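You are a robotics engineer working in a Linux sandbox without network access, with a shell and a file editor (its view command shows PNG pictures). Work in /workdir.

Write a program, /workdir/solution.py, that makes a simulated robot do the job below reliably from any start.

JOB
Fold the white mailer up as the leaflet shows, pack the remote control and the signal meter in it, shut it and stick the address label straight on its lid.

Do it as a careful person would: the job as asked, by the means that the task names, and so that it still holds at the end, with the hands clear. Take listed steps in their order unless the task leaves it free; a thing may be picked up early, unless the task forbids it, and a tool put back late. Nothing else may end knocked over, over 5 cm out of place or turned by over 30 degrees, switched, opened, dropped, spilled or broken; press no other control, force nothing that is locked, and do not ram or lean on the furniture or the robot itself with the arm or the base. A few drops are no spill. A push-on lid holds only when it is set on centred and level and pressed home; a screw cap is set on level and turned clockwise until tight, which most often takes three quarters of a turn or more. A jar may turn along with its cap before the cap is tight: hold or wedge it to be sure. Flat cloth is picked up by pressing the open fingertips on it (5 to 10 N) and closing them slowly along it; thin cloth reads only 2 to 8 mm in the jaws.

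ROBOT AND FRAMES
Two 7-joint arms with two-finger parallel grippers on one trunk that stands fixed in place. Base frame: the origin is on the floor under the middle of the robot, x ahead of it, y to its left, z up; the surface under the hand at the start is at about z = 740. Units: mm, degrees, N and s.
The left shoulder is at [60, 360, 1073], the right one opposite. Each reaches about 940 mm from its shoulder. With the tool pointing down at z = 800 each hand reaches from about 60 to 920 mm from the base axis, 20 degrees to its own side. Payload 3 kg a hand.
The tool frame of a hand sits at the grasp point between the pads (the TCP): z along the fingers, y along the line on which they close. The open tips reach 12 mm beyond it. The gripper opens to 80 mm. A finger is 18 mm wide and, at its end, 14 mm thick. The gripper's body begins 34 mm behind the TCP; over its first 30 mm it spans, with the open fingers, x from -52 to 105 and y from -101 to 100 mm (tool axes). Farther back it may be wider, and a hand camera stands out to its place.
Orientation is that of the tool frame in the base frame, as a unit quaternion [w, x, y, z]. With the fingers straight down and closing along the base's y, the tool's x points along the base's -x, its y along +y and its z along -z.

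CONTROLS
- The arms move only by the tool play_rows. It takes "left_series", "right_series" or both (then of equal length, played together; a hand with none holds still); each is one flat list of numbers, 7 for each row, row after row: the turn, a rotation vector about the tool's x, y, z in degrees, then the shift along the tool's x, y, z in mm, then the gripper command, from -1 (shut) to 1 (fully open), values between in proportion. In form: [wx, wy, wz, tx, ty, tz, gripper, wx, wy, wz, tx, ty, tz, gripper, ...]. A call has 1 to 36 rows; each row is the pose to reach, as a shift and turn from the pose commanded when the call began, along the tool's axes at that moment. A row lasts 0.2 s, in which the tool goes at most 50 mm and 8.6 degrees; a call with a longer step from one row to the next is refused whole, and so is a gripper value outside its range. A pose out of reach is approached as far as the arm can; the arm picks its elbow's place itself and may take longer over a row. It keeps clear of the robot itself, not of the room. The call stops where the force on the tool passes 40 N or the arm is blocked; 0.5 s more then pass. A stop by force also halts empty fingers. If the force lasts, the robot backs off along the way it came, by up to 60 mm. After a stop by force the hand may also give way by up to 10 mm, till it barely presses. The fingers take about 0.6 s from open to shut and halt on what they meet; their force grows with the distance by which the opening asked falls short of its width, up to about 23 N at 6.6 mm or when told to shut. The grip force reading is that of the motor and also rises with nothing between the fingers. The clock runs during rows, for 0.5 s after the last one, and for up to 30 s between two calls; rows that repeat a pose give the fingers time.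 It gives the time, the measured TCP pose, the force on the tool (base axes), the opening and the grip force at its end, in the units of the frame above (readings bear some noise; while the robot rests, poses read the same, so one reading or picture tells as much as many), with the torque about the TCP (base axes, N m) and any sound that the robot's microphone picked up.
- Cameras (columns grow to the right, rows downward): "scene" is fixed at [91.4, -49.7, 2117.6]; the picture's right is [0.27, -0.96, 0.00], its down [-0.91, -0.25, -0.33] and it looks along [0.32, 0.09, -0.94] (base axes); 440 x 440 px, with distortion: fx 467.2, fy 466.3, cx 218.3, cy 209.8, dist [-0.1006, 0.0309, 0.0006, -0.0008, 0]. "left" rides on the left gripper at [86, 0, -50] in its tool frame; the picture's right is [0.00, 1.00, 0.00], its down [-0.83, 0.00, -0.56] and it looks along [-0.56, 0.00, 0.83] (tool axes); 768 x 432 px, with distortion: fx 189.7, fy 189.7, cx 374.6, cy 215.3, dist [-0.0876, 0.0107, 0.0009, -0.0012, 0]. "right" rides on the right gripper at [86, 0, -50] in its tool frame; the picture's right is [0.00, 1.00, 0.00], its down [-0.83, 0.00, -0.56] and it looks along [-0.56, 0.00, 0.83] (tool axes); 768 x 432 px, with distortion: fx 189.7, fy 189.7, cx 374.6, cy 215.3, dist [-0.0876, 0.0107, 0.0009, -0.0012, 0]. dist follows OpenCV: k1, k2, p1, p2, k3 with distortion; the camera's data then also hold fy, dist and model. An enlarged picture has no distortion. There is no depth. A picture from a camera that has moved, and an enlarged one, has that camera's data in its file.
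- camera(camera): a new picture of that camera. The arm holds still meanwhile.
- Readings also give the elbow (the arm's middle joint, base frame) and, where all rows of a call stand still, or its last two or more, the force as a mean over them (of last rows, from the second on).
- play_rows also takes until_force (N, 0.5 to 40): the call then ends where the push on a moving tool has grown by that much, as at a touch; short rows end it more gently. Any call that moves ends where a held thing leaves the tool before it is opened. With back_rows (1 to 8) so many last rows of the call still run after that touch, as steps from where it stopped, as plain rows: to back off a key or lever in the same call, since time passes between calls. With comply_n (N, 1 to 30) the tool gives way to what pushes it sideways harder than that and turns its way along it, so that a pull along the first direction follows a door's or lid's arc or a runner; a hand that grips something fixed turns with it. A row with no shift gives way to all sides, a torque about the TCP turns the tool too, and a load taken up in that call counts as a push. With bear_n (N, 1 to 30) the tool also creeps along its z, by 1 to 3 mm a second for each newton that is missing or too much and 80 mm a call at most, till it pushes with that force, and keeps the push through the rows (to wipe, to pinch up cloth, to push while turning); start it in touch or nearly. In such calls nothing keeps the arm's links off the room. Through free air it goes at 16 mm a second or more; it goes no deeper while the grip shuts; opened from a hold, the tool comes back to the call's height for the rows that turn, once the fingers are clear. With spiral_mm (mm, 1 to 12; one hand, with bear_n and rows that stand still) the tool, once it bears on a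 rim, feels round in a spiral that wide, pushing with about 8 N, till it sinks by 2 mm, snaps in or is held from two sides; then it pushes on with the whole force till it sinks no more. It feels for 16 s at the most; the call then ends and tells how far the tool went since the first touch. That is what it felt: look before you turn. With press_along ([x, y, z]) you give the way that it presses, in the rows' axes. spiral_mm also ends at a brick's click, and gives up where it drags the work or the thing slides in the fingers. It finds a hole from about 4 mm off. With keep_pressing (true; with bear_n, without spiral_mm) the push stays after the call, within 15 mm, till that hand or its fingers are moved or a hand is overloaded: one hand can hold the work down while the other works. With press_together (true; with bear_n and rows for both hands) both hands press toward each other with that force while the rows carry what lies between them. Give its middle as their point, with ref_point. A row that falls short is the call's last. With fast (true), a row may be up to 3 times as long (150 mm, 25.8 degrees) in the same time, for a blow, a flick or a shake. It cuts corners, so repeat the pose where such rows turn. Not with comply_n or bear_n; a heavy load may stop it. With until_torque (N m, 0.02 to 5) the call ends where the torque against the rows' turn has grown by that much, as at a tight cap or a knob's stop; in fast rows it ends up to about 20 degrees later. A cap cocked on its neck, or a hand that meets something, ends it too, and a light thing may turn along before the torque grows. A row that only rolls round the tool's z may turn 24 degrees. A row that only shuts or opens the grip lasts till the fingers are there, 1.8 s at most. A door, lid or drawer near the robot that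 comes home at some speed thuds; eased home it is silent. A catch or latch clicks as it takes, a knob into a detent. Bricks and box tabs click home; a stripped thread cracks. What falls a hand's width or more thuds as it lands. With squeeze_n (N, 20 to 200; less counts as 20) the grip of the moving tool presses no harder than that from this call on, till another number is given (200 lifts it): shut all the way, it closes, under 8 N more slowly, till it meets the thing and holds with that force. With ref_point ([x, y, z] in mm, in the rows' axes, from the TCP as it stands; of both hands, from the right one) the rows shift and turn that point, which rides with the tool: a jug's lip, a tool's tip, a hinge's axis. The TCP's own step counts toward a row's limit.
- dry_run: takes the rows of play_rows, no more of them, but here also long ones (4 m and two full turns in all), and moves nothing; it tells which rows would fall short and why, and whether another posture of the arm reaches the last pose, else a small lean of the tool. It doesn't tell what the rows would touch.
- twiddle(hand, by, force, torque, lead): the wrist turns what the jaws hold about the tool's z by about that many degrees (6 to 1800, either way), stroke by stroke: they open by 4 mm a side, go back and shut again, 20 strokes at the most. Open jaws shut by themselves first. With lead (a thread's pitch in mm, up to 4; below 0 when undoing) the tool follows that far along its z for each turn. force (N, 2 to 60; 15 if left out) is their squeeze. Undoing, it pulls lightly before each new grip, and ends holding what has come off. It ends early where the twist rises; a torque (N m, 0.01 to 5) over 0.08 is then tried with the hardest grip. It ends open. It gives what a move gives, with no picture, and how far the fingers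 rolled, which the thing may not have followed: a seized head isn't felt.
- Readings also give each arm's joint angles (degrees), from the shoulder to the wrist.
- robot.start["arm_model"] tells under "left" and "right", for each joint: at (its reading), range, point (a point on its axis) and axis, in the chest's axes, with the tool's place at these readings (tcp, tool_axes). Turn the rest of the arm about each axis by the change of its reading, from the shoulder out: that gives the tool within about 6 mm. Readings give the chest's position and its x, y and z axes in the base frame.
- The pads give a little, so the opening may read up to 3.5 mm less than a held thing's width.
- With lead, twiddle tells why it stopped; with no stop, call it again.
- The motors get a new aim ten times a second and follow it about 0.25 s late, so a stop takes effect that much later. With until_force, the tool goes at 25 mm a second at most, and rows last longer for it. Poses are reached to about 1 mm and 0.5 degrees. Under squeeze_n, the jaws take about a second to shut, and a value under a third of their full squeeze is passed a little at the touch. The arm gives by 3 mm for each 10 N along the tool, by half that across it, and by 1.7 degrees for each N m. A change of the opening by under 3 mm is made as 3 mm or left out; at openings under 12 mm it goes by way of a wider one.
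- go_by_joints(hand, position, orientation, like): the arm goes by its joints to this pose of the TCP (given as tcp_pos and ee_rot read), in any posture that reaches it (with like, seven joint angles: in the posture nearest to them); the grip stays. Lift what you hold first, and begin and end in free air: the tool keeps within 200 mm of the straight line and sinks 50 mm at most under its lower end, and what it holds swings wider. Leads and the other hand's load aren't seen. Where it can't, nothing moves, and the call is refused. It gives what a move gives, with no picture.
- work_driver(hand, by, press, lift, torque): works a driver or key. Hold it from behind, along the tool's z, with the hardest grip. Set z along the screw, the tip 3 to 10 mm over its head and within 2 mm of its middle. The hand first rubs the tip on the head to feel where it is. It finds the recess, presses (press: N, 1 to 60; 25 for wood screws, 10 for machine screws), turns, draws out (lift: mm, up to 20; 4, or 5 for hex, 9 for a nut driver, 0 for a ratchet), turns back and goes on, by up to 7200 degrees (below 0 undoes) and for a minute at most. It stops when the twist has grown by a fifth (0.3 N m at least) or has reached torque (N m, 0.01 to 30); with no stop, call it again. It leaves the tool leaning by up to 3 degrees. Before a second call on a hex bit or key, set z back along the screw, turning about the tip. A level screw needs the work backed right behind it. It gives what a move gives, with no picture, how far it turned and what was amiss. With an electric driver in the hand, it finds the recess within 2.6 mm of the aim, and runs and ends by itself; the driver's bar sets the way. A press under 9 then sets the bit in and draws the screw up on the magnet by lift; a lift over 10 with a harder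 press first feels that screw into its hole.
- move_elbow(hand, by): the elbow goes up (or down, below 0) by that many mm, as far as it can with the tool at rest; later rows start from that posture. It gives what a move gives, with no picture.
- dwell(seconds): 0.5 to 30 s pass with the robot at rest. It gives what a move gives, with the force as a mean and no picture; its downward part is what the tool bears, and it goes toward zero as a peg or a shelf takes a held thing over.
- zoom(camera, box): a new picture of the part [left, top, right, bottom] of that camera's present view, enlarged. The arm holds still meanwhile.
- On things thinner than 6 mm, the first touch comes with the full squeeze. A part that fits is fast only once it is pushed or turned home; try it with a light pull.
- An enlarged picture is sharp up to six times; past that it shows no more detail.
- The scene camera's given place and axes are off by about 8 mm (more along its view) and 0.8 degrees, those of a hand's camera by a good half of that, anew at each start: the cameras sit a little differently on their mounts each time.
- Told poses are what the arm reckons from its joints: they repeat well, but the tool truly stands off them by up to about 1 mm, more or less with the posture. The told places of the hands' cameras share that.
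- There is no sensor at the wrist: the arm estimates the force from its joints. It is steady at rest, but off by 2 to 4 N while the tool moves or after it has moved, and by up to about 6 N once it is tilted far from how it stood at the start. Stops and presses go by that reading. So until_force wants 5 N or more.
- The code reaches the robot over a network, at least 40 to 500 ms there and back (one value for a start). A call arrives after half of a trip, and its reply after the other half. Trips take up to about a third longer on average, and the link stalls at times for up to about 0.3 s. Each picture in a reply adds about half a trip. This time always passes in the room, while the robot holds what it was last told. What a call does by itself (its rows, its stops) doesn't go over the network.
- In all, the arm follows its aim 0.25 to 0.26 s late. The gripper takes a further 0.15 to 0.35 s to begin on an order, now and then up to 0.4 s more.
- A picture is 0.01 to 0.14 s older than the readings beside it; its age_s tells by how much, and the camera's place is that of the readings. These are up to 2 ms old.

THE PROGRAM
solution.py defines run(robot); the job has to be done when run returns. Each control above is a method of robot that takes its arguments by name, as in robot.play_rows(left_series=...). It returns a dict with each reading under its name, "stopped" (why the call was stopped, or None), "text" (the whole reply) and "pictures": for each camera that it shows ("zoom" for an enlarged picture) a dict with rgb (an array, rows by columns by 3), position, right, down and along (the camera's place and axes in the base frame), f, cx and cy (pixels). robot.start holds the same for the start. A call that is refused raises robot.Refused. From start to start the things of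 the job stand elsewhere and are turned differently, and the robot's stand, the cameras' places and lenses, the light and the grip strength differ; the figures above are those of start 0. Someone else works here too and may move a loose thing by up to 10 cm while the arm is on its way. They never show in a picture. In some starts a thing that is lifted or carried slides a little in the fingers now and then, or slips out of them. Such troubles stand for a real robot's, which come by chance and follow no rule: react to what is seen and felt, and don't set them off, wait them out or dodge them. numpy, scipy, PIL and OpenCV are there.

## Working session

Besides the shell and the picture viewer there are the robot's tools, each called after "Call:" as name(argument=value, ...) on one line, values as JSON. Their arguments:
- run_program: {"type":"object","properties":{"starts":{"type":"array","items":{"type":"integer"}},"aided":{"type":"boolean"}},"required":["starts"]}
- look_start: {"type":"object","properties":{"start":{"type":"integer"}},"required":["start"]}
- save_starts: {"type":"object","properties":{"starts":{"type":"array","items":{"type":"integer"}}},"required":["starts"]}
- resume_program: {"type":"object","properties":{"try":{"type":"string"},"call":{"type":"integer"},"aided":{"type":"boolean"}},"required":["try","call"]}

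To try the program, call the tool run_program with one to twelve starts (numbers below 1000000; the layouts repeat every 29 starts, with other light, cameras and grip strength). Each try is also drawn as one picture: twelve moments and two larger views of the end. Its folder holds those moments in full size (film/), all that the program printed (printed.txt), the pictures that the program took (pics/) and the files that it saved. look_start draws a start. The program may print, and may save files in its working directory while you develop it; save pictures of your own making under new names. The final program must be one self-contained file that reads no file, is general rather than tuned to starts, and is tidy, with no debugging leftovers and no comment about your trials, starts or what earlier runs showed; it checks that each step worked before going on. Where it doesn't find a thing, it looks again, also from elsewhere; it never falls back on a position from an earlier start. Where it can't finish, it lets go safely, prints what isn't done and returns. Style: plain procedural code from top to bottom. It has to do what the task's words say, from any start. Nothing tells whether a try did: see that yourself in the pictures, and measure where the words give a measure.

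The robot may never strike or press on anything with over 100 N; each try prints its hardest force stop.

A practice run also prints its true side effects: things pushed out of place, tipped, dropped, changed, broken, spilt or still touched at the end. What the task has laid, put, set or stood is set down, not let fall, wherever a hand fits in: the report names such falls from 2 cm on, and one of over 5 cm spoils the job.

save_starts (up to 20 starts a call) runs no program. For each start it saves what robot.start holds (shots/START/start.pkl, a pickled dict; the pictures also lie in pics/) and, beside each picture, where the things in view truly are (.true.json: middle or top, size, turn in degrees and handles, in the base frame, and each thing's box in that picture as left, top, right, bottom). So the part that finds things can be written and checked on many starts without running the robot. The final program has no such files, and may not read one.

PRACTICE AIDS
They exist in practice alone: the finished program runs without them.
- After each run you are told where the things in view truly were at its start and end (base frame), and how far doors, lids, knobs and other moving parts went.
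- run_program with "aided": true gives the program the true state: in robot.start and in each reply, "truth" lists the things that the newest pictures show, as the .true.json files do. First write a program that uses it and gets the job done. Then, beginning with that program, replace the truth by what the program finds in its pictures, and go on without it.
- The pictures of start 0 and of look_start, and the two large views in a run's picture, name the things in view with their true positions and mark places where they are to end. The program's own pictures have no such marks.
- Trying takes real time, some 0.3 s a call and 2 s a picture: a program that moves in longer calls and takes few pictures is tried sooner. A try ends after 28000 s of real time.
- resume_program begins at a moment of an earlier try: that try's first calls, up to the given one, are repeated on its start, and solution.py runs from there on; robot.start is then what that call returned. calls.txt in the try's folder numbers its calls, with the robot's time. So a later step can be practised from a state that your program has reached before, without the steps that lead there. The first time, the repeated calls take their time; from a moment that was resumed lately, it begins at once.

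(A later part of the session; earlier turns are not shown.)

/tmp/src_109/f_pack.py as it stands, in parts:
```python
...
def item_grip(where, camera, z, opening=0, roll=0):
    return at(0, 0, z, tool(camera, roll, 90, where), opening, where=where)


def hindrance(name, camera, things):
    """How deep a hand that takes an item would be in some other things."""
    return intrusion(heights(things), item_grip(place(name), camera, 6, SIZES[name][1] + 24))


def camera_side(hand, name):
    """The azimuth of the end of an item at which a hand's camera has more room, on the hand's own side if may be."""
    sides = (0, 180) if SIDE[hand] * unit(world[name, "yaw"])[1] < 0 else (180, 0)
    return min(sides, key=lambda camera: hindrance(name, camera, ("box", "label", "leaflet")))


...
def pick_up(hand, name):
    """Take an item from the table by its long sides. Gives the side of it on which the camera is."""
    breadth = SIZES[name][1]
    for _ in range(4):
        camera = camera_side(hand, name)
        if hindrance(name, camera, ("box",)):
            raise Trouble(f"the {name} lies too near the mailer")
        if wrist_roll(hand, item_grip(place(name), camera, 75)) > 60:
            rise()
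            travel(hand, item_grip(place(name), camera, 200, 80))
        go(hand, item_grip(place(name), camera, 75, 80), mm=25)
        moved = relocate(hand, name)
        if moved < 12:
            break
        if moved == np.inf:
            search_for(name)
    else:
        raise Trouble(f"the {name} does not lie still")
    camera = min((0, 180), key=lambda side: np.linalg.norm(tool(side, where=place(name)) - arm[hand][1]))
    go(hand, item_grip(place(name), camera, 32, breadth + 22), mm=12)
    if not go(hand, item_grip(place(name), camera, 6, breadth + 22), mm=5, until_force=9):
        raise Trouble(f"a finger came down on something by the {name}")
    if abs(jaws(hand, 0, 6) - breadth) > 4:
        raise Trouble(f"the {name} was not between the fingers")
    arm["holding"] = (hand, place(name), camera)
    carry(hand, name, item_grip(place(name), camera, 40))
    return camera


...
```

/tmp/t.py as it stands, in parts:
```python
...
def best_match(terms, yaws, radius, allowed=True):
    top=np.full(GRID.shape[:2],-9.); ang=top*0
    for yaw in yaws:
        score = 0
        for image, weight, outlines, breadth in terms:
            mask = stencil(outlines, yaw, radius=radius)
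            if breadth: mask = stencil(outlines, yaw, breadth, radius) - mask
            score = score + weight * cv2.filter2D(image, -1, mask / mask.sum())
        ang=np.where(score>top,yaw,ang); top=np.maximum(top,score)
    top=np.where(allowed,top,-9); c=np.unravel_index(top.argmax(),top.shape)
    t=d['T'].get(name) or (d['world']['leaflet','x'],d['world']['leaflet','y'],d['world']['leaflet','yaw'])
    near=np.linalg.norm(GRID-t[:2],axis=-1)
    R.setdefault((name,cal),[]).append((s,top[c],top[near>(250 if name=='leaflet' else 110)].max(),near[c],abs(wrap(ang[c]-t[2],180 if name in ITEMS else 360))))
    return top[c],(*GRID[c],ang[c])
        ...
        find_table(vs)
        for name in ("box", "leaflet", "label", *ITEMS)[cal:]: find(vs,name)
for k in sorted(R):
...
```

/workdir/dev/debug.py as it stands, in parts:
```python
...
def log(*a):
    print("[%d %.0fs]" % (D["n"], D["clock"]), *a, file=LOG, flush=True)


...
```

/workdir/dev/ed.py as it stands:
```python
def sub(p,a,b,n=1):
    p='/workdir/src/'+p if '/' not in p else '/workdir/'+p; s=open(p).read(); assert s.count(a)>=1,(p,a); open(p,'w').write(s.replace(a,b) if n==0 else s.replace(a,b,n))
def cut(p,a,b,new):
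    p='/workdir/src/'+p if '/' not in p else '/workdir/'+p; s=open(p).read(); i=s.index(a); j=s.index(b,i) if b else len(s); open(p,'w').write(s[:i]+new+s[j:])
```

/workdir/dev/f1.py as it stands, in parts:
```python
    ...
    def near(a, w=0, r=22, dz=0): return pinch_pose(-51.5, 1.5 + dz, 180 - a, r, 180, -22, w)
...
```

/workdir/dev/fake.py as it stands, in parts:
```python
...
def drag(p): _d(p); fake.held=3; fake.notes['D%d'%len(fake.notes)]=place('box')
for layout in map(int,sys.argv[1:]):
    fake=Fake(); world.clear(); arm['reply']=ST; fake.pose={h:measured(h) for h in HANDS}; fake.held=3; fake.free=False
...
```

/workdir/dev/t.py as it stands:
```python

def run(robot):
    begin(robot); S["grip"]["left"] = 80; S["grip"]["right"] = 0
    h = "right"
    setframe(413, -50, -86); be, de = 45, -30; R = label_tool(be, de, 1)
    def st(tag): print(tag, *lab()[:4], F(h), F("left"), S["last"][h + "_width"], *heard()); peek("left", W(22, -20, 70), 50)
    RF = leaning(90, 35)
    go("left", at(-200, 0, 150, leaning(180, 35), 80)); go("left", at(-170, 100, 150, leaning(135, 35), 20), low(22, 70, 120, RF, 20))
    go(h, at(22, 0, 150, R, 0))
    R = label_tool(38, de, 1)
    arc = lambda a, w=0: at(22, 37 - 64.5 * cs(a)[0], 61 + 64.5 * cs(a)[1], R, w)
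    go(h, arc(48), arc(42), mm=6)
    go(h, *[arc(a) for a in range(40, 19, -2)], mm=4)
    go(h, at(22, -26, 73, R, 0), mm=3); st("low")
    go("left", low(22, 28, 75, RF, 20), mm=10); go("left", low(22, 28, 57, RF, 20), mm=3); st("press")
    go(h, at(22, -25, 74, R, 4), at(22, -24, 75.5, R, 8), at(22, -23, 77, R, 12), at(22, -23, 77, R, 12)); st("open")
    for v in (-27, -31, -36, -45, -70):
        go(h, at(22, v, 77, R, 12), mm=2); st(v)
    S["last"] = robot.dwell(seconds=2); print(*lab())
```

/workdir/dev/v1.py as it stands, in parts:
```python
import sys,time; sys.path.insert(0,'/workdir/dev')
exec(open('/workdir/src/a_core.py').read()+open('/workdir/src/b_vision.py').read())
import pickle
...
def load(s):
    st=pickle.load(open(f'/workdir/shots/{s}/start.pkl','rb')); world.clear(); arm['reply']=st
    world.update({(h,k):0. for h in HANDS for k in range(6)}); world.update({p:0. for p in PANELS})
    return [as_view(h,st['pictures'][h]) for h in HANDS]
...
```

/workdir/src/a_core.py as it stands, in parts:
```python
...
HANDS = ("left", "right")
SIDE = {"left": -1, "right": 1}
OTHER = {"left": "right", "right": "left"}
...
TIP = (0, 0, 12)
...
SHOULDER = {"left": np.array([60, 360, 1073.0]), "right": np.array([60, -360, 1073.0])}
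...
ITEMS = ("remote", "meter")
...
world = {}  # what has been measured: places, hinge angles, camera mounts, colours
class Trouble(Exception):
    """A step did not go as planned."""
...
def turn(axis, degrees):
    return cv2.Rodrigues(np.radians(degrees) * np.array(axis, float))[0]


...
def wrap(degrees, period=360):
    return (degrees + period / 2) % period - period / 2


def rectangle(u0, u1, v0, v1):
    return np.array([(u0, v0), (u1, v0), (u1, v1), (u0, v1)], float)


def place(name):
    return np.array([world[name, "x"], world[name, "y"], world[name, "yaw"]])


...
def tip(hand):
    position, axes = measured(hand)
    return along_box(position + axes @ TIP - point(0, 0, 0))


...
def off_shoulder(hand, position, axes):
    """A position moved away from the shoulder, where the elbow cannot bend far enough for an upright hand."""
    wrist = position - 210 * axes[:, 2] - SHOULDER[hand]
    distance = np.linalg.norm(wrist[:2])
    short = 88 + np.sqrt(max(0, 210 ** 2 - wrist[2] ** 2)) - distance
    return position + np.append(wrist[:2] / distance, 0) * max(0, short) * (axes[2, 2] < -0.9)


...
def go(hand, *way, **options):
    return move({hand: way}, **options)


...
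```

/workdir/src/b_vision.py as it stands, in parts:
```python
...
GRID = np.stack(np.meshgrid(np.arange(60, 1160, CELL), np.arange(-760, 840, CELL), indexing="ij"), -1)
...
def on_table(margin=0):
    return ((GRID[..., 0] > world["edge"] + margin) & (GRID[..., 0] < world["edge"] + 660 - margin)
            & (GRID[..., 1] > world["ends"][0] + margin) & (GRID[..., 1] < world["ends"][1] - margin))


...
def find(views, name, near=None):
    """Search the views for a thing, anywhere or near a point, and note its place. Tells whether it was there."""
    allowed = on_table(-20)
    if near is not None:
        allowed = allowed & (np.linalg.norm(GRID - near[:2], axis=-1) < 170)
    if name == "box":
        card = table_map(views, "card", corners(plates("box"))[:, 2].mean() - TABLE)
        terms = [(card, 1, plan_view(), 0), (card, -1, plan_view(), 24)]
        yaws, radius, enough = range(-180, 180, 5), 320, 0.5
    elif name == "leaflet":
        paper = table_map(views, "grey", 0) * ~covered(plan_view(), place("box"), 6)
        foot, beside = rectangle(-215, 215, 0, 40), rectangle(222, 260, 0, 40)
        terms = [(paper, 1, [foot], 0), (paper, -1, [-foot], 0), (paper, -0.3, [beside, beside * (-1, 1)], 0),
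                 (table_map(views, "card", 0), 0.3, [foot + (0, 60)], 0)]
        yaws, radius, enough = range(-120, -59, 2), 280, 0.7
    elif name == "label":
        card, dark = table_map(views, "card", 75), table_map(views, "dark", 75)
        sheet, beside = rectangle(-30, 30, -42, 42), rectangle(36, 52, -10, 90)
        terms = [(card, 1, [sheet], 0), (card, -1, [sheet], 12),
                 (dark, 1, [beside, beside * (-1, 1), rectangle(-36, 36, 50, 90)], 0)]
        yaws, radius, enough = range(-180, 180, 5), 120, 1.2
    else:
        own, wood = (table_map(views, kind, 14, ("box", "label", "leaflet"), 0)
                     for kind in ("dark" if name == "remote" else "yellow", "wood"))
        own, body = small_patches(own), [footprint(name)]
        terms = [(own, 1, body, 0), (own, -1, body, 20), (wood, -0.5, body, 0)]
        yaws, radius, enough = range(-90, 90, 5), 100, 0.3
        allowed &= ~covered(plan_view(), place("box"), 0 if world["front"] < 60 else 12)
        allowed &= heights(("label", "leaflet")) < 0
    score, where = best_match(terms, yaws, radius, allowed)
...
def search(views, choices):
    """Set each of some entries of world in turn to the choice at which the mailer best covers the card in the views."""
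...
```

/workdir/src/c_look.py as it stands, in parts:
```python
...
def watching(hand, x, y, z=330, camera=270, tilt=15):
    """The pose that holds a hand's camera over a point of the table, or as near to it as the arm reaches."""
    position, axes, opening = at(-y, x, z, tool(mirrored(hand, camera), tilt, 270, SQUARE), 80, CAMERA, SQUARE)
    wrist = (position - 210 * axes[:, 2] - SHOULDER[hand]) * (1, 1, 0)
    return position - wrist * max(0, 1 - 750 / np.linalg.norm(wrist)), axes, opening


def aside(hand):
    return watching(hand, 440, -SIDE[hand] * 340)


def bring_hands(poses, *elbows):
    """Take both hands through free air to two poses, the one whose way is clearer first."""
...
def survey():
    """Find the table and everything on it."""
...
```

View /tmp/m.png

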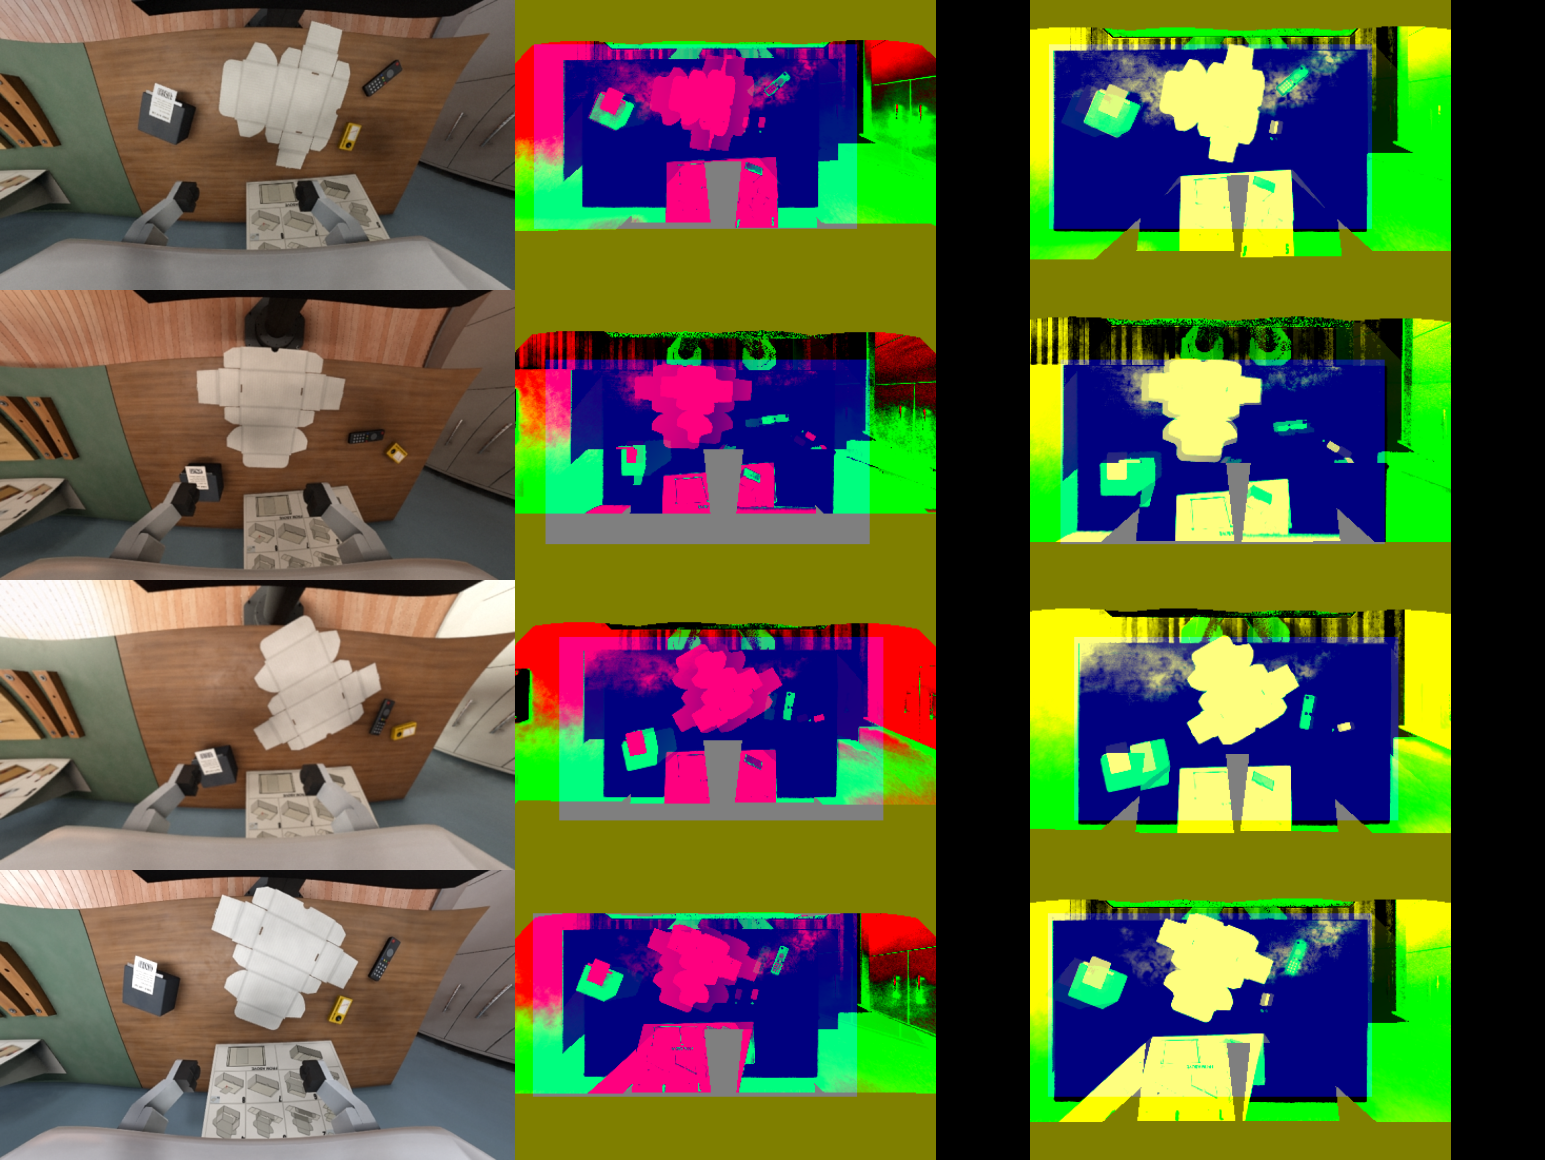

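```bash
cd /workdir && cat > /tmp/e.py <<'E'
exec(open('dev/ed.py').read())
sub('b_vision.py','''    allowed = on_table(-20)
    if near is not None:
        allowed = allowed & (np.linalg.norm(GRID - near[:2], axis=-1) < 170)
''','''    allowed = on_table({"leaflet": 100, "label": 30}.get(name, -20))
    if near is not None:
        allowed &= np.linalg.norm(GRID - near[:2], axis=-1) < 170
''')
sub('b_vision.py','''        terms = [(card, 1, [sheet], 0), (card, -1, [sheet], 12),
                 (dark, 1, [beside, beside * (-1, 1), rectangle(-36, 36, 50, 90)], 0)]
        yaws, radius, enough = range(-180, 180, 5), 120, 1.2
''','''        terms = [(card - dark, 1, [sheet], 0), (card * (1 - dark), -1, [sheet], 12),
                 (dark, 1, [beside, beside * (-1, 1), rectangle(-36, 36, 50, 90)], 0)]
        yaws, radius, enough = range(-180, 180, 5), 120, 1.2
''')
s=open('/tmp/t.py').read()
s=s.replace('("box", "leaflet", "label", *ITEMS)[cal:]','sys.argv[1:]').replace("abs(wrap(ang[c]-t[2],180 if name in ITEMS else 360))))","abs(wrap(ang[c]-t[2],180 if name in ITEMS else 360)),*GRID[np.unravel_index(np.where(near>(250 if name=='leaflet' else 110),top,-9).argmax(),top.shape)]))")
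s+='''    np.set_printoptions(precision=2); print(a[np.argsort(a[:,1]-a[:,2])[:4]]); print(a[np.argsort(-a[:,2])[:3]])
'''
open('/tmp/t.py','w').write(s)
E
python /tmp/e.py; grep -n 'find(' src/*.py; (python /tmp/t.py leaflet > /tmp/t.out 2>&1 &) ; time python /tmp/t.py label; cat /tmp/t.out
```

```text
src/b_vision.py:358:def find(views, name, near=None):
src/c_look.py:85:                find(views, "box", place("box") if attempt == 1 else None)
src/c_look.py:113:        find([wide_view(hand) for hand in HANDS], "box")
src/c_look.py:124:        if all(find(views, name) for name in names):
src/c_look.py:131:        find(views, name)
src/c_look.py:138:    if not find([view], name, before):
src/f_pack.py:78:        if find([wide_view(hand) for hand in HANDS], name):
('label', 0) true 0.91 (161) 1.79 false 1.07 (20) 0.89 off 38 (161) yaw 17 (17)
[[ 161.      0.91    0.87   38.42    4.    888.   -396.  ]
 [ 160.      1.29    0.94    4.12    4.    856.   -160.  ]
 [ 139.      1.32    0.93    5.1     1.    864.   -208.  ]
 [ 158.      1.36    0.89    6.08    1.    860.   -112.  ]]
[[ 20.     1.81   1.07   2.83   1.   864.   560.  ]
 [167.     1.66   1.06   6.32   1.   860.   116.  ]
 [ 64.     1.79   1.03  13.     3.   868.   428.  ]]
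('label', 1) true 1.37 (139) 1.85 false 1.07 (138) 0.91 off 6 (10) yaw 6 (120)
[[ 139.      1.37    0.92    3.16    1.    868.   -204.  ]
 [ 160.      1.4     0.94    4.12    4.    860.   -156.  ]
 [ 158.      1.49    0.91    2.24    1.    864.    -96.  ]
 [ 167.      1.67    1.02    2.83    4.    868.    112.  ]]
[[ 138.      1.75    1.07    2.83    1.    872.   -356.  ]
 [ 120.      1.83    1.07    2.83    6.    868.    112.  ]
 [  20.      1.88    1.03    2.83    1.    868.    576.  ]]
('leaflet', 0) true 0.80 (127) 0.98 false 0.87 (14) 0.51 off 20 (10) yaw 6 (161)
[[  14.      1.08    0.87    0.      0.    768.   -376.  ]
 [  64.      0.97    0.75    8.94    0.    780.    408.  ]
 [   6.      0.98    0.75    5.66    0.    792.    404.  ]
 [ 130.      1.11    0.85    5.66    0.    760.   -352.  ]]
[[  14.      1.08    0.87    0.      0.    768.   -376.  ]
 [ 130.      1.11    0.85    5.66    0.    760.   -352.  ]
 [   1.      1.06    0.8     4.      0.    772.   -320.  ]]
('leaflet', 1) true 0.80 (11) 0.99 false 0.87 (14) 0.52 off 0 (0) yaw 0 (0)
[[  14.      1.1     0.87    0.      0.    764.   -364.  ]
 [  64.      1.01    0.78    0.      0.    784.    408.  ]
 [ 130.      1.11    0.86    0.      0.    764.   -364.  ]
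 [   6.      1.      0.76    0.      0.    788.    408.  ]]
[[  14.      1.1     0.87    0.      0.    764.   -364.  ]
 [ 130.      1.11    0.86    0.      0.    764.   -364.  ]
 [   1.      1.11    0.8     0.      0.    772.   -316.  ]]
real	2m46.818s
user	2m30.362s
sys	0m3.070s
```

```bash
cd /workdir && cat > /tmp/e.py <<'E'
exec(open('dev/ed.py').read())
sub('b_vision.py','on_table({"leaflet": 100, "label": 30}.get(name, -20))','on_table(90 if name in ("leaflet", "label") else -20)')
sub('b_vision.py','120, 1.2\n','120, 1.1\n')
sub('b_vision.py','280, 0.7\n','280, 0.65\n')
sub('f_pack.py','''def hindrance(''','''def reaching(hand, pose):
    """A pose leant about the fingertips as far as the elbow needs near its shoulder."""
    position, axes, opening = pose
    leant = turn(np.cross((0, 0, 1), off_shoulder(hand, position, axes) - position), 0.27) @ axes
    return position + (axes - leant) @ TIP, leant, opening


def hindrance(''')
sub('f_pack.py','''    go(hand, item_grip(place(name), camera, 32, breadth + 22), mm=12)
    if not go(hand, item_grip(place(name), camera, 6, breadth + 22), mm=5, until_force=9):
        raise Trouble(f"a finger came down on something by the {name}")
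''','''    above, round_it = (reaching(hand, item_grip(place(name), camera, z, breadth + 22)) for z in (32, 6))
    go(hand, above, mm=12)
    go(hand, round_it, mm=5, until_force=9)
    if tip(hand)[2] > 12:
        raise Trouble(f"a finger came down on something by the {name}")
''')
E
python /tmp/e.py; python - <<'E'
import pickle,numpy as np
S=pickle.load(open('/tmp/surveys.pkl','rb'))
a=np.array([(d['T']['label'][0]-d['world']['edge'],d['T']['label'][1]-d['world']['ends'][0],d['world']['leaflet','x']-d['world']['edge']) for d in S.values()]); print(a.min(0),a.max(0))
E
python /tmp/t.py label | grep "^(" ; python mk.py joints=1 resume=121_start160:9 stop=10
```

```text
[132. 191. 428.] [394. 393. 490.]
('label', 0) true 0.91 (161) 1.79 false 0.99 (126) 0.84 off 38 (161) yaw 17 (17)
('label', 1) true 1.37 (139) 1.85 false 1.00 (126) 0.84 off 6 (10) yaw 6 (120)
121_start160 call 571
```

Call:
resume_program(try="121_start160", call=571, aided=true)

```text
start 160: the program ran to its end; ended at 1421 s after 87 calls; force stops 3, the hardest at 40 N; side effects: none; picture: runs/123_start160/film.png
truly, at the start (base frame, mm): white mailer middle [451.0, 2.0, 741.0], turned 169.0 degrees; remote control middle [366.0, 236.0, 748.0], turned 131.0 degrees; white mailer inside top [451.0, -2.0, 743.0], turned 169.0 degrees; signal meter middle [552.0, 160.0, 748.0], turned -10.0 degrees; address label middle [441.0, -396.0, 815.0], turned -114.0 degrees; white mailer left lid wing middle [526.0, -175.0, 741.0], turned to 0.0 degrees (shut 90.0, open 0.0); label feeder middle [479.0, -413.0, 777.0], turned -114.0 degrees; white mailer left back ear middle [550.0, -97.0, 741.0], turned to 0.0 degrees (shut 90.0, open 0.0); white mailer tuck flap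 middle [408.0, -230.0, 741.0], turned to -0.0 degrees (shut 90.0, open 0.0); white mailer lid middle [422.0, -156.0, 741.0], turned to -0.0 degrees (shut 90.0, open 0.0); white mailer back wall middle [436.0, -78.0, 741.0], turned to -0.0 degrees (shut 90.0, open 0.0); white mailer left wall top middle [607.0, -27.0, 741.0], turned to -0.0 degrees (shut 90.0, open 0.0); white mailer left inner wall middle [638.0, -33.0, 741.0], turned to -0.0 degrees (shut 90.0, open 0.0); white mailer left outer wall middle [575.0, -21.0, 741.0], turned to -0.0 degrees (shut 90.0, open 0.0); white mailer right lid wing middle [318.0, -136.0, 741.0], turned to 0.0 degrees (shut 90.0, open 0.0); white mailer left front ear middle [579.0, 59.0, 741.0], turned to -0.0 degrees (shut 90.0, open 0.0)
truly, at the end (base frame, mm): white mailer middle [437.0, 32.0, 741.0], turned -90.0 degrees; remote control middle [275.0, 258.0, 748.0], turned 77.0 degrees; white mailer inside top [441.0, 32.0, 743.0], turned -90.0 degrees; signal meter middle [545.0, 391.0, 748.0], turned -10.0 degrees; address label middle [441.0, -396.0, 815.0], turned -114.0 degrees; white mailer right lid wing middle [534.0, -53.0, 831.0], turned to 90.0 degrees (shut 90.0, open 0.0); white mailer left lid wing middle [534.0, 116.0, 831.0], turned to 90.9 degrees (shut 90.0, open 0.0); white mailer tuck flap middle [592.0, 32.0, 845.0], turned to 66.7 degrees (shut 90.0, open 0.0); white mailer right wall top middle [437.0, -61.0, 800.0], turned to 93.9 degrees (shut 90.0, open 0.0); white mailer left wall top middle [436.0, 124.0, 800.0], turned to 94.0 degrees (shut 90.0, open 0.0); white mailer lid middle [538.0, 32.0, 810.0], turned to -78.3 degrees (shut 90.0, open 0.0); white mailer left back ear middle [466.0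, 124.0, 770.0], turned to 89.4 degrees (shut 90.0, open 0.0); white mailer right outer wall middle [437.0, -64.0, 771.0], turned to 89.5 degrees (shut 90.0, open 0.0); white mailer right inner wall middle [437.0, -57.0, 771.0], turned to 85.3 degrees (shut 90.0, open 0.0); white mailer left outer wall middle [436.0, 128.0, 771.0], turned to 89.5 degrees (shut 90.0, open 0.0); white mailer left inner wall middle [436.0, 121.0, 771.0], turned to 85.3 degrees (shut 90.0, open 0.0)
truly, parts that move: white mailer left lid wing turns from 90 (shut) to 0 (open) degrees: 0 at the start, 0 to 153 on the way, 90.9 at the end; white mailer left back ear turns from 90 (shut) to 0 (open) degrees: 0 at the start, -49.9 to 148.1 on the way, 89.4 at the end; white mailer tuck flap turns from 90 (shut) to 0 (open) degrees: -0 at the start, -0 to 114.5 on the way, 66.7 at the end; white mailer lid turns from 90 (shut) to 0 (open) degrees: -0 at the start, -140 to 0.1 on the way, -78.3 at the end; white mailer back wall turns from 90 (shut) to 0 (open) degrees: -0 at the start, -0 to 152.3 on the way, 89.3 at the end; white mailer left wall top turns from 90 (shut) to 0 (open) degrees: -0 at the start, -0.4 to 98.2 on the way, 94 at the end; white mailer left inner wall turns from 90 (shut) to 0 (open) degrees: -0 at the start, -0 to 109.5 on the way, 85.3 at the end; white mailer left outer wall turns from 90 (shut) to 0 (open) degrees: -0 at the start, -0 to 90.4 on the way, 89.5 at the end
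Trouble: a finger came down on something by the remote
Trouble: a finger came down on something by the remote
Trouble: a finger came down on something by the remote
Trouble: a finger came down on something by the remote
Trouble: packing the remote failed
Not done: packing it, shutting it, labelling it
step 9 calls 658 t 1417.8
```

```bash
cd /workdir; dev/L 123_start160 "step 9" "step 10" 220 | head -30; sed -n '/^def reaching/,/^def carry/p' src/f_pack.py
```

```text
[571] #### step 9 packing the remote
[575] == relocate cpu 0.7 remote moved inf [696 528 -10] remote err uv[357.8 -349.5] yaw -87.0 (age 0)
[581] go_b pick_up:1480 | l [-211.1 -122.9 200.2] F[-1.7 1.9 0.4] w79.6 q[46 -44 -27 174 -25 50 -63] lfe=89
[582] pick_up:1481 | l [-204.9 -108.3 74.8] F[-1.6 2 2.4] w79.6 q[57 -6 -39 174 -19 12 -68] 
[584] == relocate cpu 0.7 remote moved 4.2 [275.7 256.4 74.4] remote err uv[-1.4 -1] yaw -2.6 (age 0)
[585] pick_up:1491 | l [-216.7 -139.7 49] F[0.5 1.3 1.7] w61.6 q[105 -5 -89 174 -26 15 -62] SHORT l row 4 (row 4: the arm would meet the robot's body; short by 4.0 mm and 1.0 degrees) 
[586] pick_up:1492 | l [-216.9 -139.4 49.1] F[0.2 1.4 1.7] w61.6 q[105 -5 -89 174 -26 15 -62] SHORT l row 1 (row 1: the arm would meet the robot's body; short by 5.0 mm and 0.0 degrees) 
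[586] TROUBLE a finger came down on something by the remote achieve:1891 <lambda>:1925 pack:1568 pick_up:1494
[587] lift_off:228 | l [-217.5 -139.4 188.5] F[-0.6 0.9 1.4] w61.6 q[64 -49 -47 171 -38 62 -51] 
[592] == fit_box cpu 0.3 [436.5 32.2 -89.9] share 0.96 box err uv[-0.2 -0.5] yaw 0.1 (age 0) front=92 back=90 lid=-79/-78 tuck=70/67 lw=93/91 lfe=90 lbe=90/89 lo=90/90 lt=90/94 li=90 rw=92/90 rfe=90 rbe=90/89 ro=90/90 rt
[594] == lies_inside cpu 0.0 False
[598] == relocate cpu 0.6 remote moved inf [275.7 256.4 74.4] remote err uv[-1.4 -1] yaw -2.6 (age 0)
[604] go_b pick_up:1480 | l [-211.1 -123.5 199.9] F[-1.3 1.1 2.8] w79.6 q[46 -44 -27 174 -25 50 -63] 
[605] pick_up:1481 | l [-204.8 -108.6 75.3] F[0 0.7 2.3] w79.6 q[56 -6 -37 174 -19 12 -68] 
[607] == relocate cpu 0.7 remote moved 4.2 [275.4 256.3 74.6] remote err uv[-1.6 -0.8] yaw -2.4 (age 0)
[608] pick_up:1491 | l [-217 -140 49.4] F[0.2 1.6 2.5] w61.6 q[105 -5 -89 174 -27 15 -62] SHORT l row 4 (row 4: the arm would meet the robot's body; short by 4.0 mm and 1.0 degrees) 
[609] pick_up:1492 | l [-217 -139.8 49.4] F[0.1 1.6 2.5] w61.6 q[105 -5 -88 174 -27 15 -62] SHORT l row 1 (row 1: the arm would meet the robot's body; short by 5.0 mm and 0.0 degrees) 
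[609] TROUBLE a finger came down on something by the remote achieve:1891 <lambda>:1925 pack:1568 pick_up:1494
[610] lift_off:228 | l [-217.6 -140.3 188.1] F[0.9 0.2 1.4] w61.6 q[64 -49 -48 171 -38 62 -52] 
[615] == fit_box cpu 0.3 [436.3 32.2 -89.8] share 0.95 box err uv[-0.2 -0.7] yaw 0.2 (age 0) front=92 back=90 lid=-79/-78 tuck=70/67 lw=93/91 lfe=90 lbe=90/89 lo=90/90 lt=90/94 li=90 rw=93/90 rfe=90 rbe=90/89 ro=90/90 rt
[617] == lies_inside cpu 0.0 False
[622] == relocate cpu 0.7 remote moved 5.6 [273 257 77.6] remote err uv[-1.4 1.7] yaw 0.6 (age 0)
[623] pick_up:1481 | l [-199.3 -110.8 74.8] F[-0.4 1.5 2.7] w79.6 q[60 -6 -41 174 -20 12 -64] 
[625] == relocate cpu 0.7 remote moved 5.5 [275.6 257.1 74.7] remote err uv[-0.8 -0.8] yaw -2.3 (age 0)
[626] pick_up:1491 | l [-215.3 -140.3 49.2] F[0.8 0.9 1.2] w61.6 q[106 -6 -90 174 -27 15 -61] SHORT l row 4 (row 4: the arm would meet the robot's body; short by 4.0 mm and 1.0 degrees) 
[627] pick_up:1492 | l [-215.2 -140.2 49.3] F[1.5 1.7 1.7] w61.6 q[106 -6 -90 174 -27 15 -61] SHORT l row 1 (row 1: the arm would meet the robot's body; short by 5.0 mm and 0.0 degrees) 
[627] TROUBLE a finger came down on something by the remote achieve:1891 <lambda>:1925 pack:1568 pick_up:1494
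[628] lift_off:228 | l [-215.3 -141 188.1] F[-0.6 2.4 2] w61.6 q[65 -50 -48 171 -39 62 -50] 
[633] == fit_box cpu 0.3 [436.5 32.5 -89.9] share 0.95 box err uv[-0.5 -0.5] yaw 0.1 (age 0) front=92 back=90 lid=-79/-78 tuck=70/67 lw=93/91 lfe=90 lbe=90/89 lo=90/90 lt=90/94 li=90 rw=92/90 rfe=90 rbe=90/89 ro=90/90 rt
[635] == lies_inside cpu 0.0 False
def reaching(hand, pose):
    """A pose leant about the fingertips as far as the elbow needs near its shoulder."""
    position, axes, opening = pose
    leant = turn(np.cross((0, 0, 1), off_shoulder(hand, position, axes) - position), 0.27) @ axes
    return position + (axes - leant) @ TIP, leant, opening


def hindrance(name, camera, things):
    """How deep a hand that takes an item would be in some other things."""
    return intrusion(heights(things), item_grip(place(name), camera, 6, SIZES[name][1] + 24))


def camera_side(hand, name):
    """The azimuth of the end of an item at which a hand's camera has more room, on the hand's own side if may be."""
    sides = (0, 180) if SIDE[hand] * unit(world[name, "yaw"])[1] < 0 else (180, 0)
    return min(sides, key=lambda camera: hindrance(name, camera, ("box", "label", "leaflet")))


def sight_item(name):
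    """Bring the nearer hand over an item and see where that lies now. Gives the hand."""
    hand = "left" if world[name, "y"] > world["box", "y"] else "right"
    bring_hands({hand: item_grip(place(name), camera_side(hand, name), 200, 80), OTHER[hand]: aside(OTHER[hand])})
    if relocate(hand, name) == np.inf:
        search_for(name)
    return hand


def pick_up(hand, name):
    """Take an item from the table by its long sides. Gives the side of it on which the camera is."""
    breadth = SIZES[name][1]
    for _ in range(4):
        camera = camera_side(hand, name)
        if hindrance(name, camera, ("box",)):
            raise Trouble(f"the {name} lies too near the mailer")
        if wrist_roll(hand, item_grip(place(name), camera, 75)) > 60:
            rise()
            travel(hand, item_grip(place(name), camera, 200, 80))
        go(hand, item_grip(place(name), camera, 75, 80), mm=25)
        moved = relocate(hand, name)
        if moved < 12:
            break
        if moved == np.inf:
            search_for(name)
    else:
        raise Trouble(f"the {name} does not lie still")
    camera = min((0, 180), key=lambda side: np.linalg.norm(tool(side, where=place(name)) - arm[hand][1]))
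    above, round_it = (reaching(hand, item_grip(place(name), camera, z, breadth + 22)) for z in (32, 6))
    go(hand, above, mm=12)
    go(hand, round_it, mm=5, until_force=9)
    if tip(hand)[2] > 12:
        raise Trouble(f"a finger came down on something by the {name}")
    if abs(jaws(hand, 0, 6) - breadth) > 4:
        raise Trouble(f"the {name} was not between the fingers")
    arm["holding"] = (hand, place(name), camera)
    carry(hand, name, item_grip(place(name), camera, 40))
    return camera


def carry(hand, name, *way):
```

```bash
cd /workdir && python - <<'E'
import re,glob,numpy as np
seen=set(); nrun=set()
for f in sorted(glob.glob('runs/*_start*/log.txt')):
    s=int(f.split('start')[1].split('/')[0]); last={}
    t=open(f).read()
    m=re.search(r'== survey.*edge (\S+).*remote \[([^\]]*)\].*; meter \[([^\]]*)\]',t)
    if not m: continue
    first={'remote':np.array(m[2].split(),float),'meter':np.array(m[3].split(),float)}
    for k in re.finditer(r'== relocate cpu \S+ (\w+) moved (\S+) \[([^\]]*)\]',t):
        nrun.add(s)
        d=float(k[2]); p=np.array(k[3].split(),float)
        if k[1] in first and 30<d<200 and (s,k[1]) not in seen:
            seen.add((s,k[1])); print(s,s%29,k[1],'edge',m[1],first[k[1]],'->',p,'sh',int(np.hypot(first[k[1]][0]-60,first[k[1]][1]-360)),int(np.hypot(p[0]-60,p[1]-360)))
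print(len(nrun))
E
```

```text
15 15 meter edge 240.0 [552. 160. -10.] -> [604.5 419.3 -10.4] sh 531 547
10 10 meter edge 388.0 [676. 520. -25.] -> [681.6 537.8   4.9] sh 636 646
26 26 meter edge 240.0 [480. 232.  45.] -> [470.3 259.2 -35.1] sh 439 422
14 14 remote edge 240.0 [392. 248. -20.] -> [399.5 463.5 -16.9] sh 350 354
12 12 remote edge 288.0 [472. 340.  70.] -> [454.5 302.2  21.1] sh 412 398
3 3 meter edge 388.0 [720. 352.  75.] -> [750.8 353.8  -4.5] sh 660 690
7 7 meter edge 340.0 [496. 304.  15.] -> [526.2 458.1  10.5] sh 439 476
126 10 meter edge 394.0 [652. 528. -90.] -> [682.7 539.6   5.4] sh 615 648
95 8 remote edge 242.0 [600. 192. -10.] -> [624.8 240.8  -9.9] sh 565 577
135 19 meter edge 242.0 [348. 260. -75.] -> [356.3 404.8  77.7] sh 304 299
139 23 remote edge 242.0 [452. 448.  10.] -> [446.6 544.9   8.3] sh 401 428
71 13 remote edge 246.0 [348. 272. -40.] -> [307.3 208.3 -40.5] sh 301 290
163 18 remote edge 242.0 [432. 404. -70.] -> [497.4 375.3 -71.3] sh 374 437
169 24 remote edge 342.0 [552. 492. -80.] -> [485.6 375.9 -83.3] sh 509 425
61
```

```bash
cd /workdir && cp src/f_pack.py /tmp/f_pack_lean.py && grep -n "aside(" src/*.py && cat > /tmp/e.py <<'E'
exec(open('dev/ed.py').read())
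cut('f_pack.py','def reaching(','def hindrance(','')
sub('f_pack.py','''    above, round_it = (reaching(hand, item_grip(place(name), camera, z, breadth + 22)) for z in (32, 6))
    go(hand, above, mm=12)
    go(hand, round_it, mm=5, until_force=9)
    if tip(hand)[2] > 12:
''','''    go(hand, item_grip(place(name), camera, 32, breadth + 22), mm=12)
    if not go(hand, item_grip(place(name), camera, 6, breadth + 22), mm=5, until_force=9):
''')
sub('f_pack.py','''    """Bring the nearer hand over an item and see where that lies now. Gives the hand."""
    hand = "left" if world[name, "y"] > world["box", "y"] else "right"
    bring_hands({hand: item_grip(place(name), camera_side(hand, name), 200, 80), OTHER[hand]: aside(OTHER[hand])})
''','''    """Bring the nearer hand over an item, unless its arm would be cramped, and see where that lies. Gives the hand."""
    idle, hand = HANDS if world[name, "y"] < world["box", "y"] else HANDS[::-1]
    rest = aside(idle)
    if np.linalg.norm(place(name)[:2] - SHOULDER[hand][:2]) < 270:
        idle, hand, rest = hand, idle, aside(hand, 720)
    bring_hands({hand: item_grip(place(name), camera_side(hand, name), 200, 80), idle: rest})
''')
sub('c_look.py','''def aside(hand):
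    return watching(hand, 440, -SIDE[hand] * 340)''','''def aside(hand, by=340):
    return watching(hand, 440, -SIDE[hand] * by)''')
E
python /tmp/e.py; sed -n '/^def item_grip/,/^def camera_side/p' src/f_pack.py; python mk.py joints=1 resume=121_start160:9 stop=10
```

```text
src/c_look.py:19:def aside(hand):
src/c_look.py:32:        travel(second, aside(second))
src/e_fold.py:45:    bring_hands({hand: wall_grip(hand, 170, 26, u=30), OTHER[hand]: aside(OTHER[hand])})
src/f_pack.py:30:    bring_hands({hand: item_grip(place(name), camera_side(hand, name), 200, 80), OTHER[hand]: aside(OTHER[hand])})
src/g_label.py:106:        bring_hands({"left": aside("left"), "right": watching("right", np.clip(x - 50, 370, 640), y, 270)})
src/g_label.py:176:    bring_hands({OTHER[hand]: aside(OTHER[hand]), hand: at(LABEL_U, 30, 170, axes, 30)})
def item_grip(where, camera, z, opening=0, roll=0):
    return at(0, 0, z, tool(camera, roll, 90, where), opening, where=where)


def hindrance(name, camera, things):
    """How deep a hand that takes an item would be in some other things."""
    return intrusion(heights(things), item_grip(place(name), camera, 6, SIZES[name][1] + 24))


def camera_side(hand, name):
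121_start160 call 571
```

Call:
resume_program(try="121_start160", call=571, aided=true)

```text
start 160: the program ran to its end; ended at 1461 s after 91 calls; force stops 0; side effects: none; picture: runs/124_start160/film.png
truly, at the start (base frame, mm): white mailer middle [451.0, 2.0, 741.0], turned 169.0 degrees; remote control middle [366.0, 236.0, 748.0], turned 131.0 degrees; white mailer inside top [451.0, -2.0, 743.0], turned 169.0 degrees; signal meter middle [552.0, 160.0, 748.0], turned -10.0 degrees; address label middle [441.0, -396.0, 815.0], turned -114.0 degrees; white mailer left lid wing middle [526.0, -175.0, 741.0], turned to 0.0 degrees (shut 90.0, open 0.0); label feeder middle [479.0, -413.0, 777.0], turned -114.0 degrees; white mailer left back ear middle [550.0, -97.0, 741.0], turned to 0.0 degrees (shut 90.0, open 0.0); white mailer tuck flap middle [408.0, -230.0, 741.0], turned to -0.0 degrees (shut 90.0, open 0.0); white mailer lid middle [422.0, -156.0, 741.0], turned to -0.0 degrees (shut 90.0, open 0.0); white mailer back wall middle [436.0, -78.0, 741.0], turned to -0.0 degrees (shut 90.0, open 0.0); white mailer left wall top middle [607.0, -27.0, 741.0], turned to -0.0 degrees (shut 90.0, open 0.0); white mailer left inner wall middle [638.0, -33.0, 741.0], turned to -0.0 degrees (shut 90.0, open 0.0); white mailer left outer wall middle [575.0, -21.0, 741.0], turned to -0.0 degrees (shut 90.0, open 0.0); white mailer right lid wing middle [318.0, -136.0, 741.0], turned to 0.0 degrees (shut 90.0, open 0.0); white mailer left front ear middle [579.0, 59.0, 741.0], turned to -0.0 degrees (shut 90.0, open 0.0)
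truly, at the end (base frame, mm): white mailer middle [444.0, 50.0, 741.0], turned -180.0 degrees; remote control middle [443.0, 47.0, 751.0], turned 0.0 degrees; white mailer inside top [444.0, 46.0, 743.0], turned -180.0 degrees; signal meter middle [439.0, 49.0, 767.0], turned -180.0 degrees; address label middle [441.0, -396.0, 815.0], turned -114.0 degrees; white mailer tuck flap middle [446.0, -106.0, 843.0], turned to 66.7 degrees (shut 90.0, open 0.0); white mailer left lid wing middle [529.0, -47.0, 830.0], turned to 90.9 degrees (shut 90.0, open 0.0); white mailer lid middle [445.0, -51.0, 809.0], turned to -79.7 degrees (shut 90.0, open 0.0); white mailer left wall top middle [537.0, 51.0, 800.0], turned to 93.9 degrees (shut 90.0, open 0.0); white mailer right lid wing middle [361.0, -49.0, 830.0], turned to 90.0 degrees (shut 90.0, open 0.0); white mailer front wall middle [444.0, 102.0, 771.0], turned to 89.7 degrees (shut 90.0, open 0.0); white mailer left inner wall middle [533.0, 51.0, 771.0], turned to 85.4 degrees (shut 90.0, open 0.0); white mailer left outer wall middle [540.0, 51.0, 771.0], turned to 89.5 degrees (shut 90.0, open 0.0); white mailer right wall top middle [352.0, 49.0, 800.0], turned to 93.9 degrees (shut 90.0, open 0.0); white mailer back wall middle [445.0, -2.0, 771.0], turned to 89.5 degrees (shut 90.0, open 0.0); white mailer right inner wall middle [356.0, 49.0, 771.0], turned to 85.4 degrees (shut 90.0, open 0.0)
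truly, parts that move: white mailer left lid wing turns from 90 (shut) to 0 (open) degrees: 0 at the start, 0 to 90.9 on the way, 90.9 at the end; white mailer left back ear turns from 90 (shut) to 0 (open) degrees: 0 at the start, 0 to 89.4 on the way, 89.4 at the end; white mailer tuck flap turns from 90 (shut) to 0 (open) degrees: -0 at the start, -0 to 66.7 on the way, 66.7 at the end; white mailer lid turns from 90 (shut) to 0 (open) degrees: -0 at the start, -79.7 to -0 on the way, -79.7 at the end; white mailer back wall turns from 90 (shut) to 0 (open) degrees: -0 at the start, -0 to 89.5 on the way, 89.5 at the end; white mailer left wall top turns from 90 (shut) to 0 (open) degrees: -0 at the start, -0 to 94 on the way, 93.9 at the end; white mailer left inner wall turns from 90 (shut) to 0 (open) degrees: -0 at the start, -0 to 85.4 on the way, 85.4 at the end; white mailer left outer wall turns from 90 (shut) to 0 (open) degrees: -0 at the start, -0 to 89.5 on the way, 89.5 at the end
Trouble: the remote was not between the fingers
step 11 calls 662 t 1459.8
```

```bash
cd /workdir && sed -n '/^def lies_inside/,/^# ---/p' src/f_pack.py; sed -n '85,192p' src/g_label.py
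```

```text
def lies_inside(name):
    """Whether the remote's black or the meter's yellow shows over the floor of the box."""
    red, green, blue = np.hstack([tones_over(hand, (-64, 64), (-30, 40), 19) for hand in HANDS])
    return np.mean(red < 0.5 if name == "remote" else green > 1.1 * blue) > 0.03


# ---------------------------------------------------------------- the lid
        for slope, skew in LABEL_GRIPS:
            penalty = abs(skew) / 8 + (slope - 36) / 2 + 6 * (SIDE[hand] * world["label", "y"] > 0)
            for flip in (1, -1):
                grip = (slope, skew, flip)
                near, _, away = peel_poses(grip)
                ways = [near + away[2:]]
                if laying:
                    lay = laying_poses(grip)
                    ways.append([showing_pose(grip), lay[1], lay[-1], label_grip(place("box"), grip, LABEL_U, -75, 78)])
                if 30 - penalty > best[0] and not any(intrusion(top, pose) for pose in near):
                    eases, postures = zip(*(posture_for(hand, way) for way in ways))
                    if min(eases) - penalty > best[0]:
                        best = (min(eases) - penalty, (hand, grip, postures))
    if best[1] is None:
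        raise Trouble("the label is out of reach")
    return best[1]


def measure_label():
    for _ in range(3):
        x, y, _ = place("label")
        bring_hands({"left": aside("left"), "right": watching("right", np.clip(x - 50, 370, 640), y, 270)})
        moved = relocate("right", "label")
        if moved < 20:
            return
        if moved == np.inf:
            search_for("label")
    raise Trouble("the label was not found")


def take_label(hand):
    """Peel the label off the feeder and hold it up in front of the box. Gives the grip."""
    measure_label()
    _, grip, (taking, showing) = choose_label_grip([hand], True)
    near, shut, away = peel_poses(grip)
    other = OTHER[hand]
    travel(other, watching(other, 420, SIDE[hand] * 470, 400))
    travel(hand, near[0], taking)
    go(hand, *near[:2], mm=20)
    go(hand, near[2], mm=6)
    persist(hand, *shut, *shut[-1:] * 4)
    persist(hand, *away[:3], mm=4)
    go(hand, away[3], shifted(hand, away[3][0] - away[2][0] + (0, 0, 50)), mm=15)
    travel(hand, showing_pose(grip), showing)
    return grip


def label_in_hand(hand, grip):
    """See from the other hand how the label lies in the jaws: its skew, its offset sideways and its free length."""
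    other, yaw = OTHER[hand], world["box", "yaw"]
    axes = spin(yaw) @ turn((1, 0, 0), -grip[0] - 4)
    jaws_at = point(0, -120, 170)
    middle = jaws_at + 23 * axes[:, 1]
    feeder = place("label")
    set_place("label", (*middle[:2], yaw))
    world["label", "rise"], world["label", "roll"] = middle[2] - TABLE - 75, -grip[0] - 4.0
    pose = at(0, 120, 330, tool(90), 80, CAMERA)
    travel(other, pose)
    go(other, pose, pose)
    tally = fit_edges([close_view(other, "label")], "label", {**loose("label", 6, 4), ("label", "roll"): 2})
    offset = (point(0, 0, 75 + world["label", "rise"], place("label")) - jaws_at) @ axes
    skew = grip[1] + wrap(yaw - world["label", "yaw"]) * unit(grip[0])[0]
    set_place("label", feeder)
    world["label", "rise"] = world["label", "roll"] = 0.0
    if share(tally) < 0.4:
        raise Trouble("the label is not in the fingers")
    return skew, offset[0], 42 + offset[1]


def lay_label(hand):
    """Lay the far end on the lid, pin it with the other hand, and draw the finger out from under the near end."""
    other, grip = OTHER[hand], take_label(hand)
    skew, sideways, length = label_in_hand(hand, grip)
    grip, u, box = (grip[0], skew, grip[2]), LABEL_U - sideways, place("box")
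    presser = leaning(90, 45)
    go(other, lowest_at(LABEL_U, 90, 120, presser, 20))
    poses = laying_poses(grip, u, length)
    go(hand, poses[0])
    go(hand, poses[1], mm=12)
    go(hand, *poses[2:], mm=4)
    go(other, lowest_at(LABEL_U, 31, 75, presser, 20), mm=12)
    go(other, lowest_at(LABEL_U, 31, 57, presser, 20), mm=3)
    go(hand, *[label_grip(box, grip, u, 45.5 - length + part / 4, 73.5 + part / 3, part) for part in (4, 8, 12, 12)])
    go(hand, label_grip(box, grip, u, -72, 77.5, 12), mm=2)
    go(hand, label_grip(box, grip, u, -120, 170, 12), mm=20)
    go(other, lowest_at(LABEL_U, 31, 75, presser, 20), mm=6)


def press_label(hand):
    """Dab the label down from its far end to its near end."""
    axes = tool(270)
    bring_hands({OTHER[hand]: aside(OTHER[hand]), hand: at(LABEL_U, 30, 170, axes, 30)})
    go(hand, at(LABEL_U, 30, 75, axes, 30), mm=25)
    for v in (32, 16, 0, -16, -32):
        for opening in (0, 30):
            go(hand, shifted(hand, (0, 0, 5)), *[at(LABEL_U, v, 66, axes, opening)] * 2, mm=18)
            go(hand, at(LABEL_U, v, 54, axes, opening), mm=2, until_force=8)
    go(hand, at(LABEL_U, -32, 150, axes, 0), mm=20)


def label_is_on():
    """Whether the label's print shows where it belongs on the lid."""
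    patch = filled([(rectangle(LABEL_U - 24, LABEL_U + 24, -36, 36), 61)])
    spots = point(0, 0, 0) + patch @ spin(world["box", "yaw"]).T
    view = close_view("right", "box")
    low, high = np.int32(project(view, spots).min(axis=0)), np.int32(project(view, spots).max(axis=0))
    patch = view["tones"][low[1]:high[1], low[0]:high[0], 1]
    return np.mean(patch < 0.7 * np.percentile(patch, 80)) > 0.04
```

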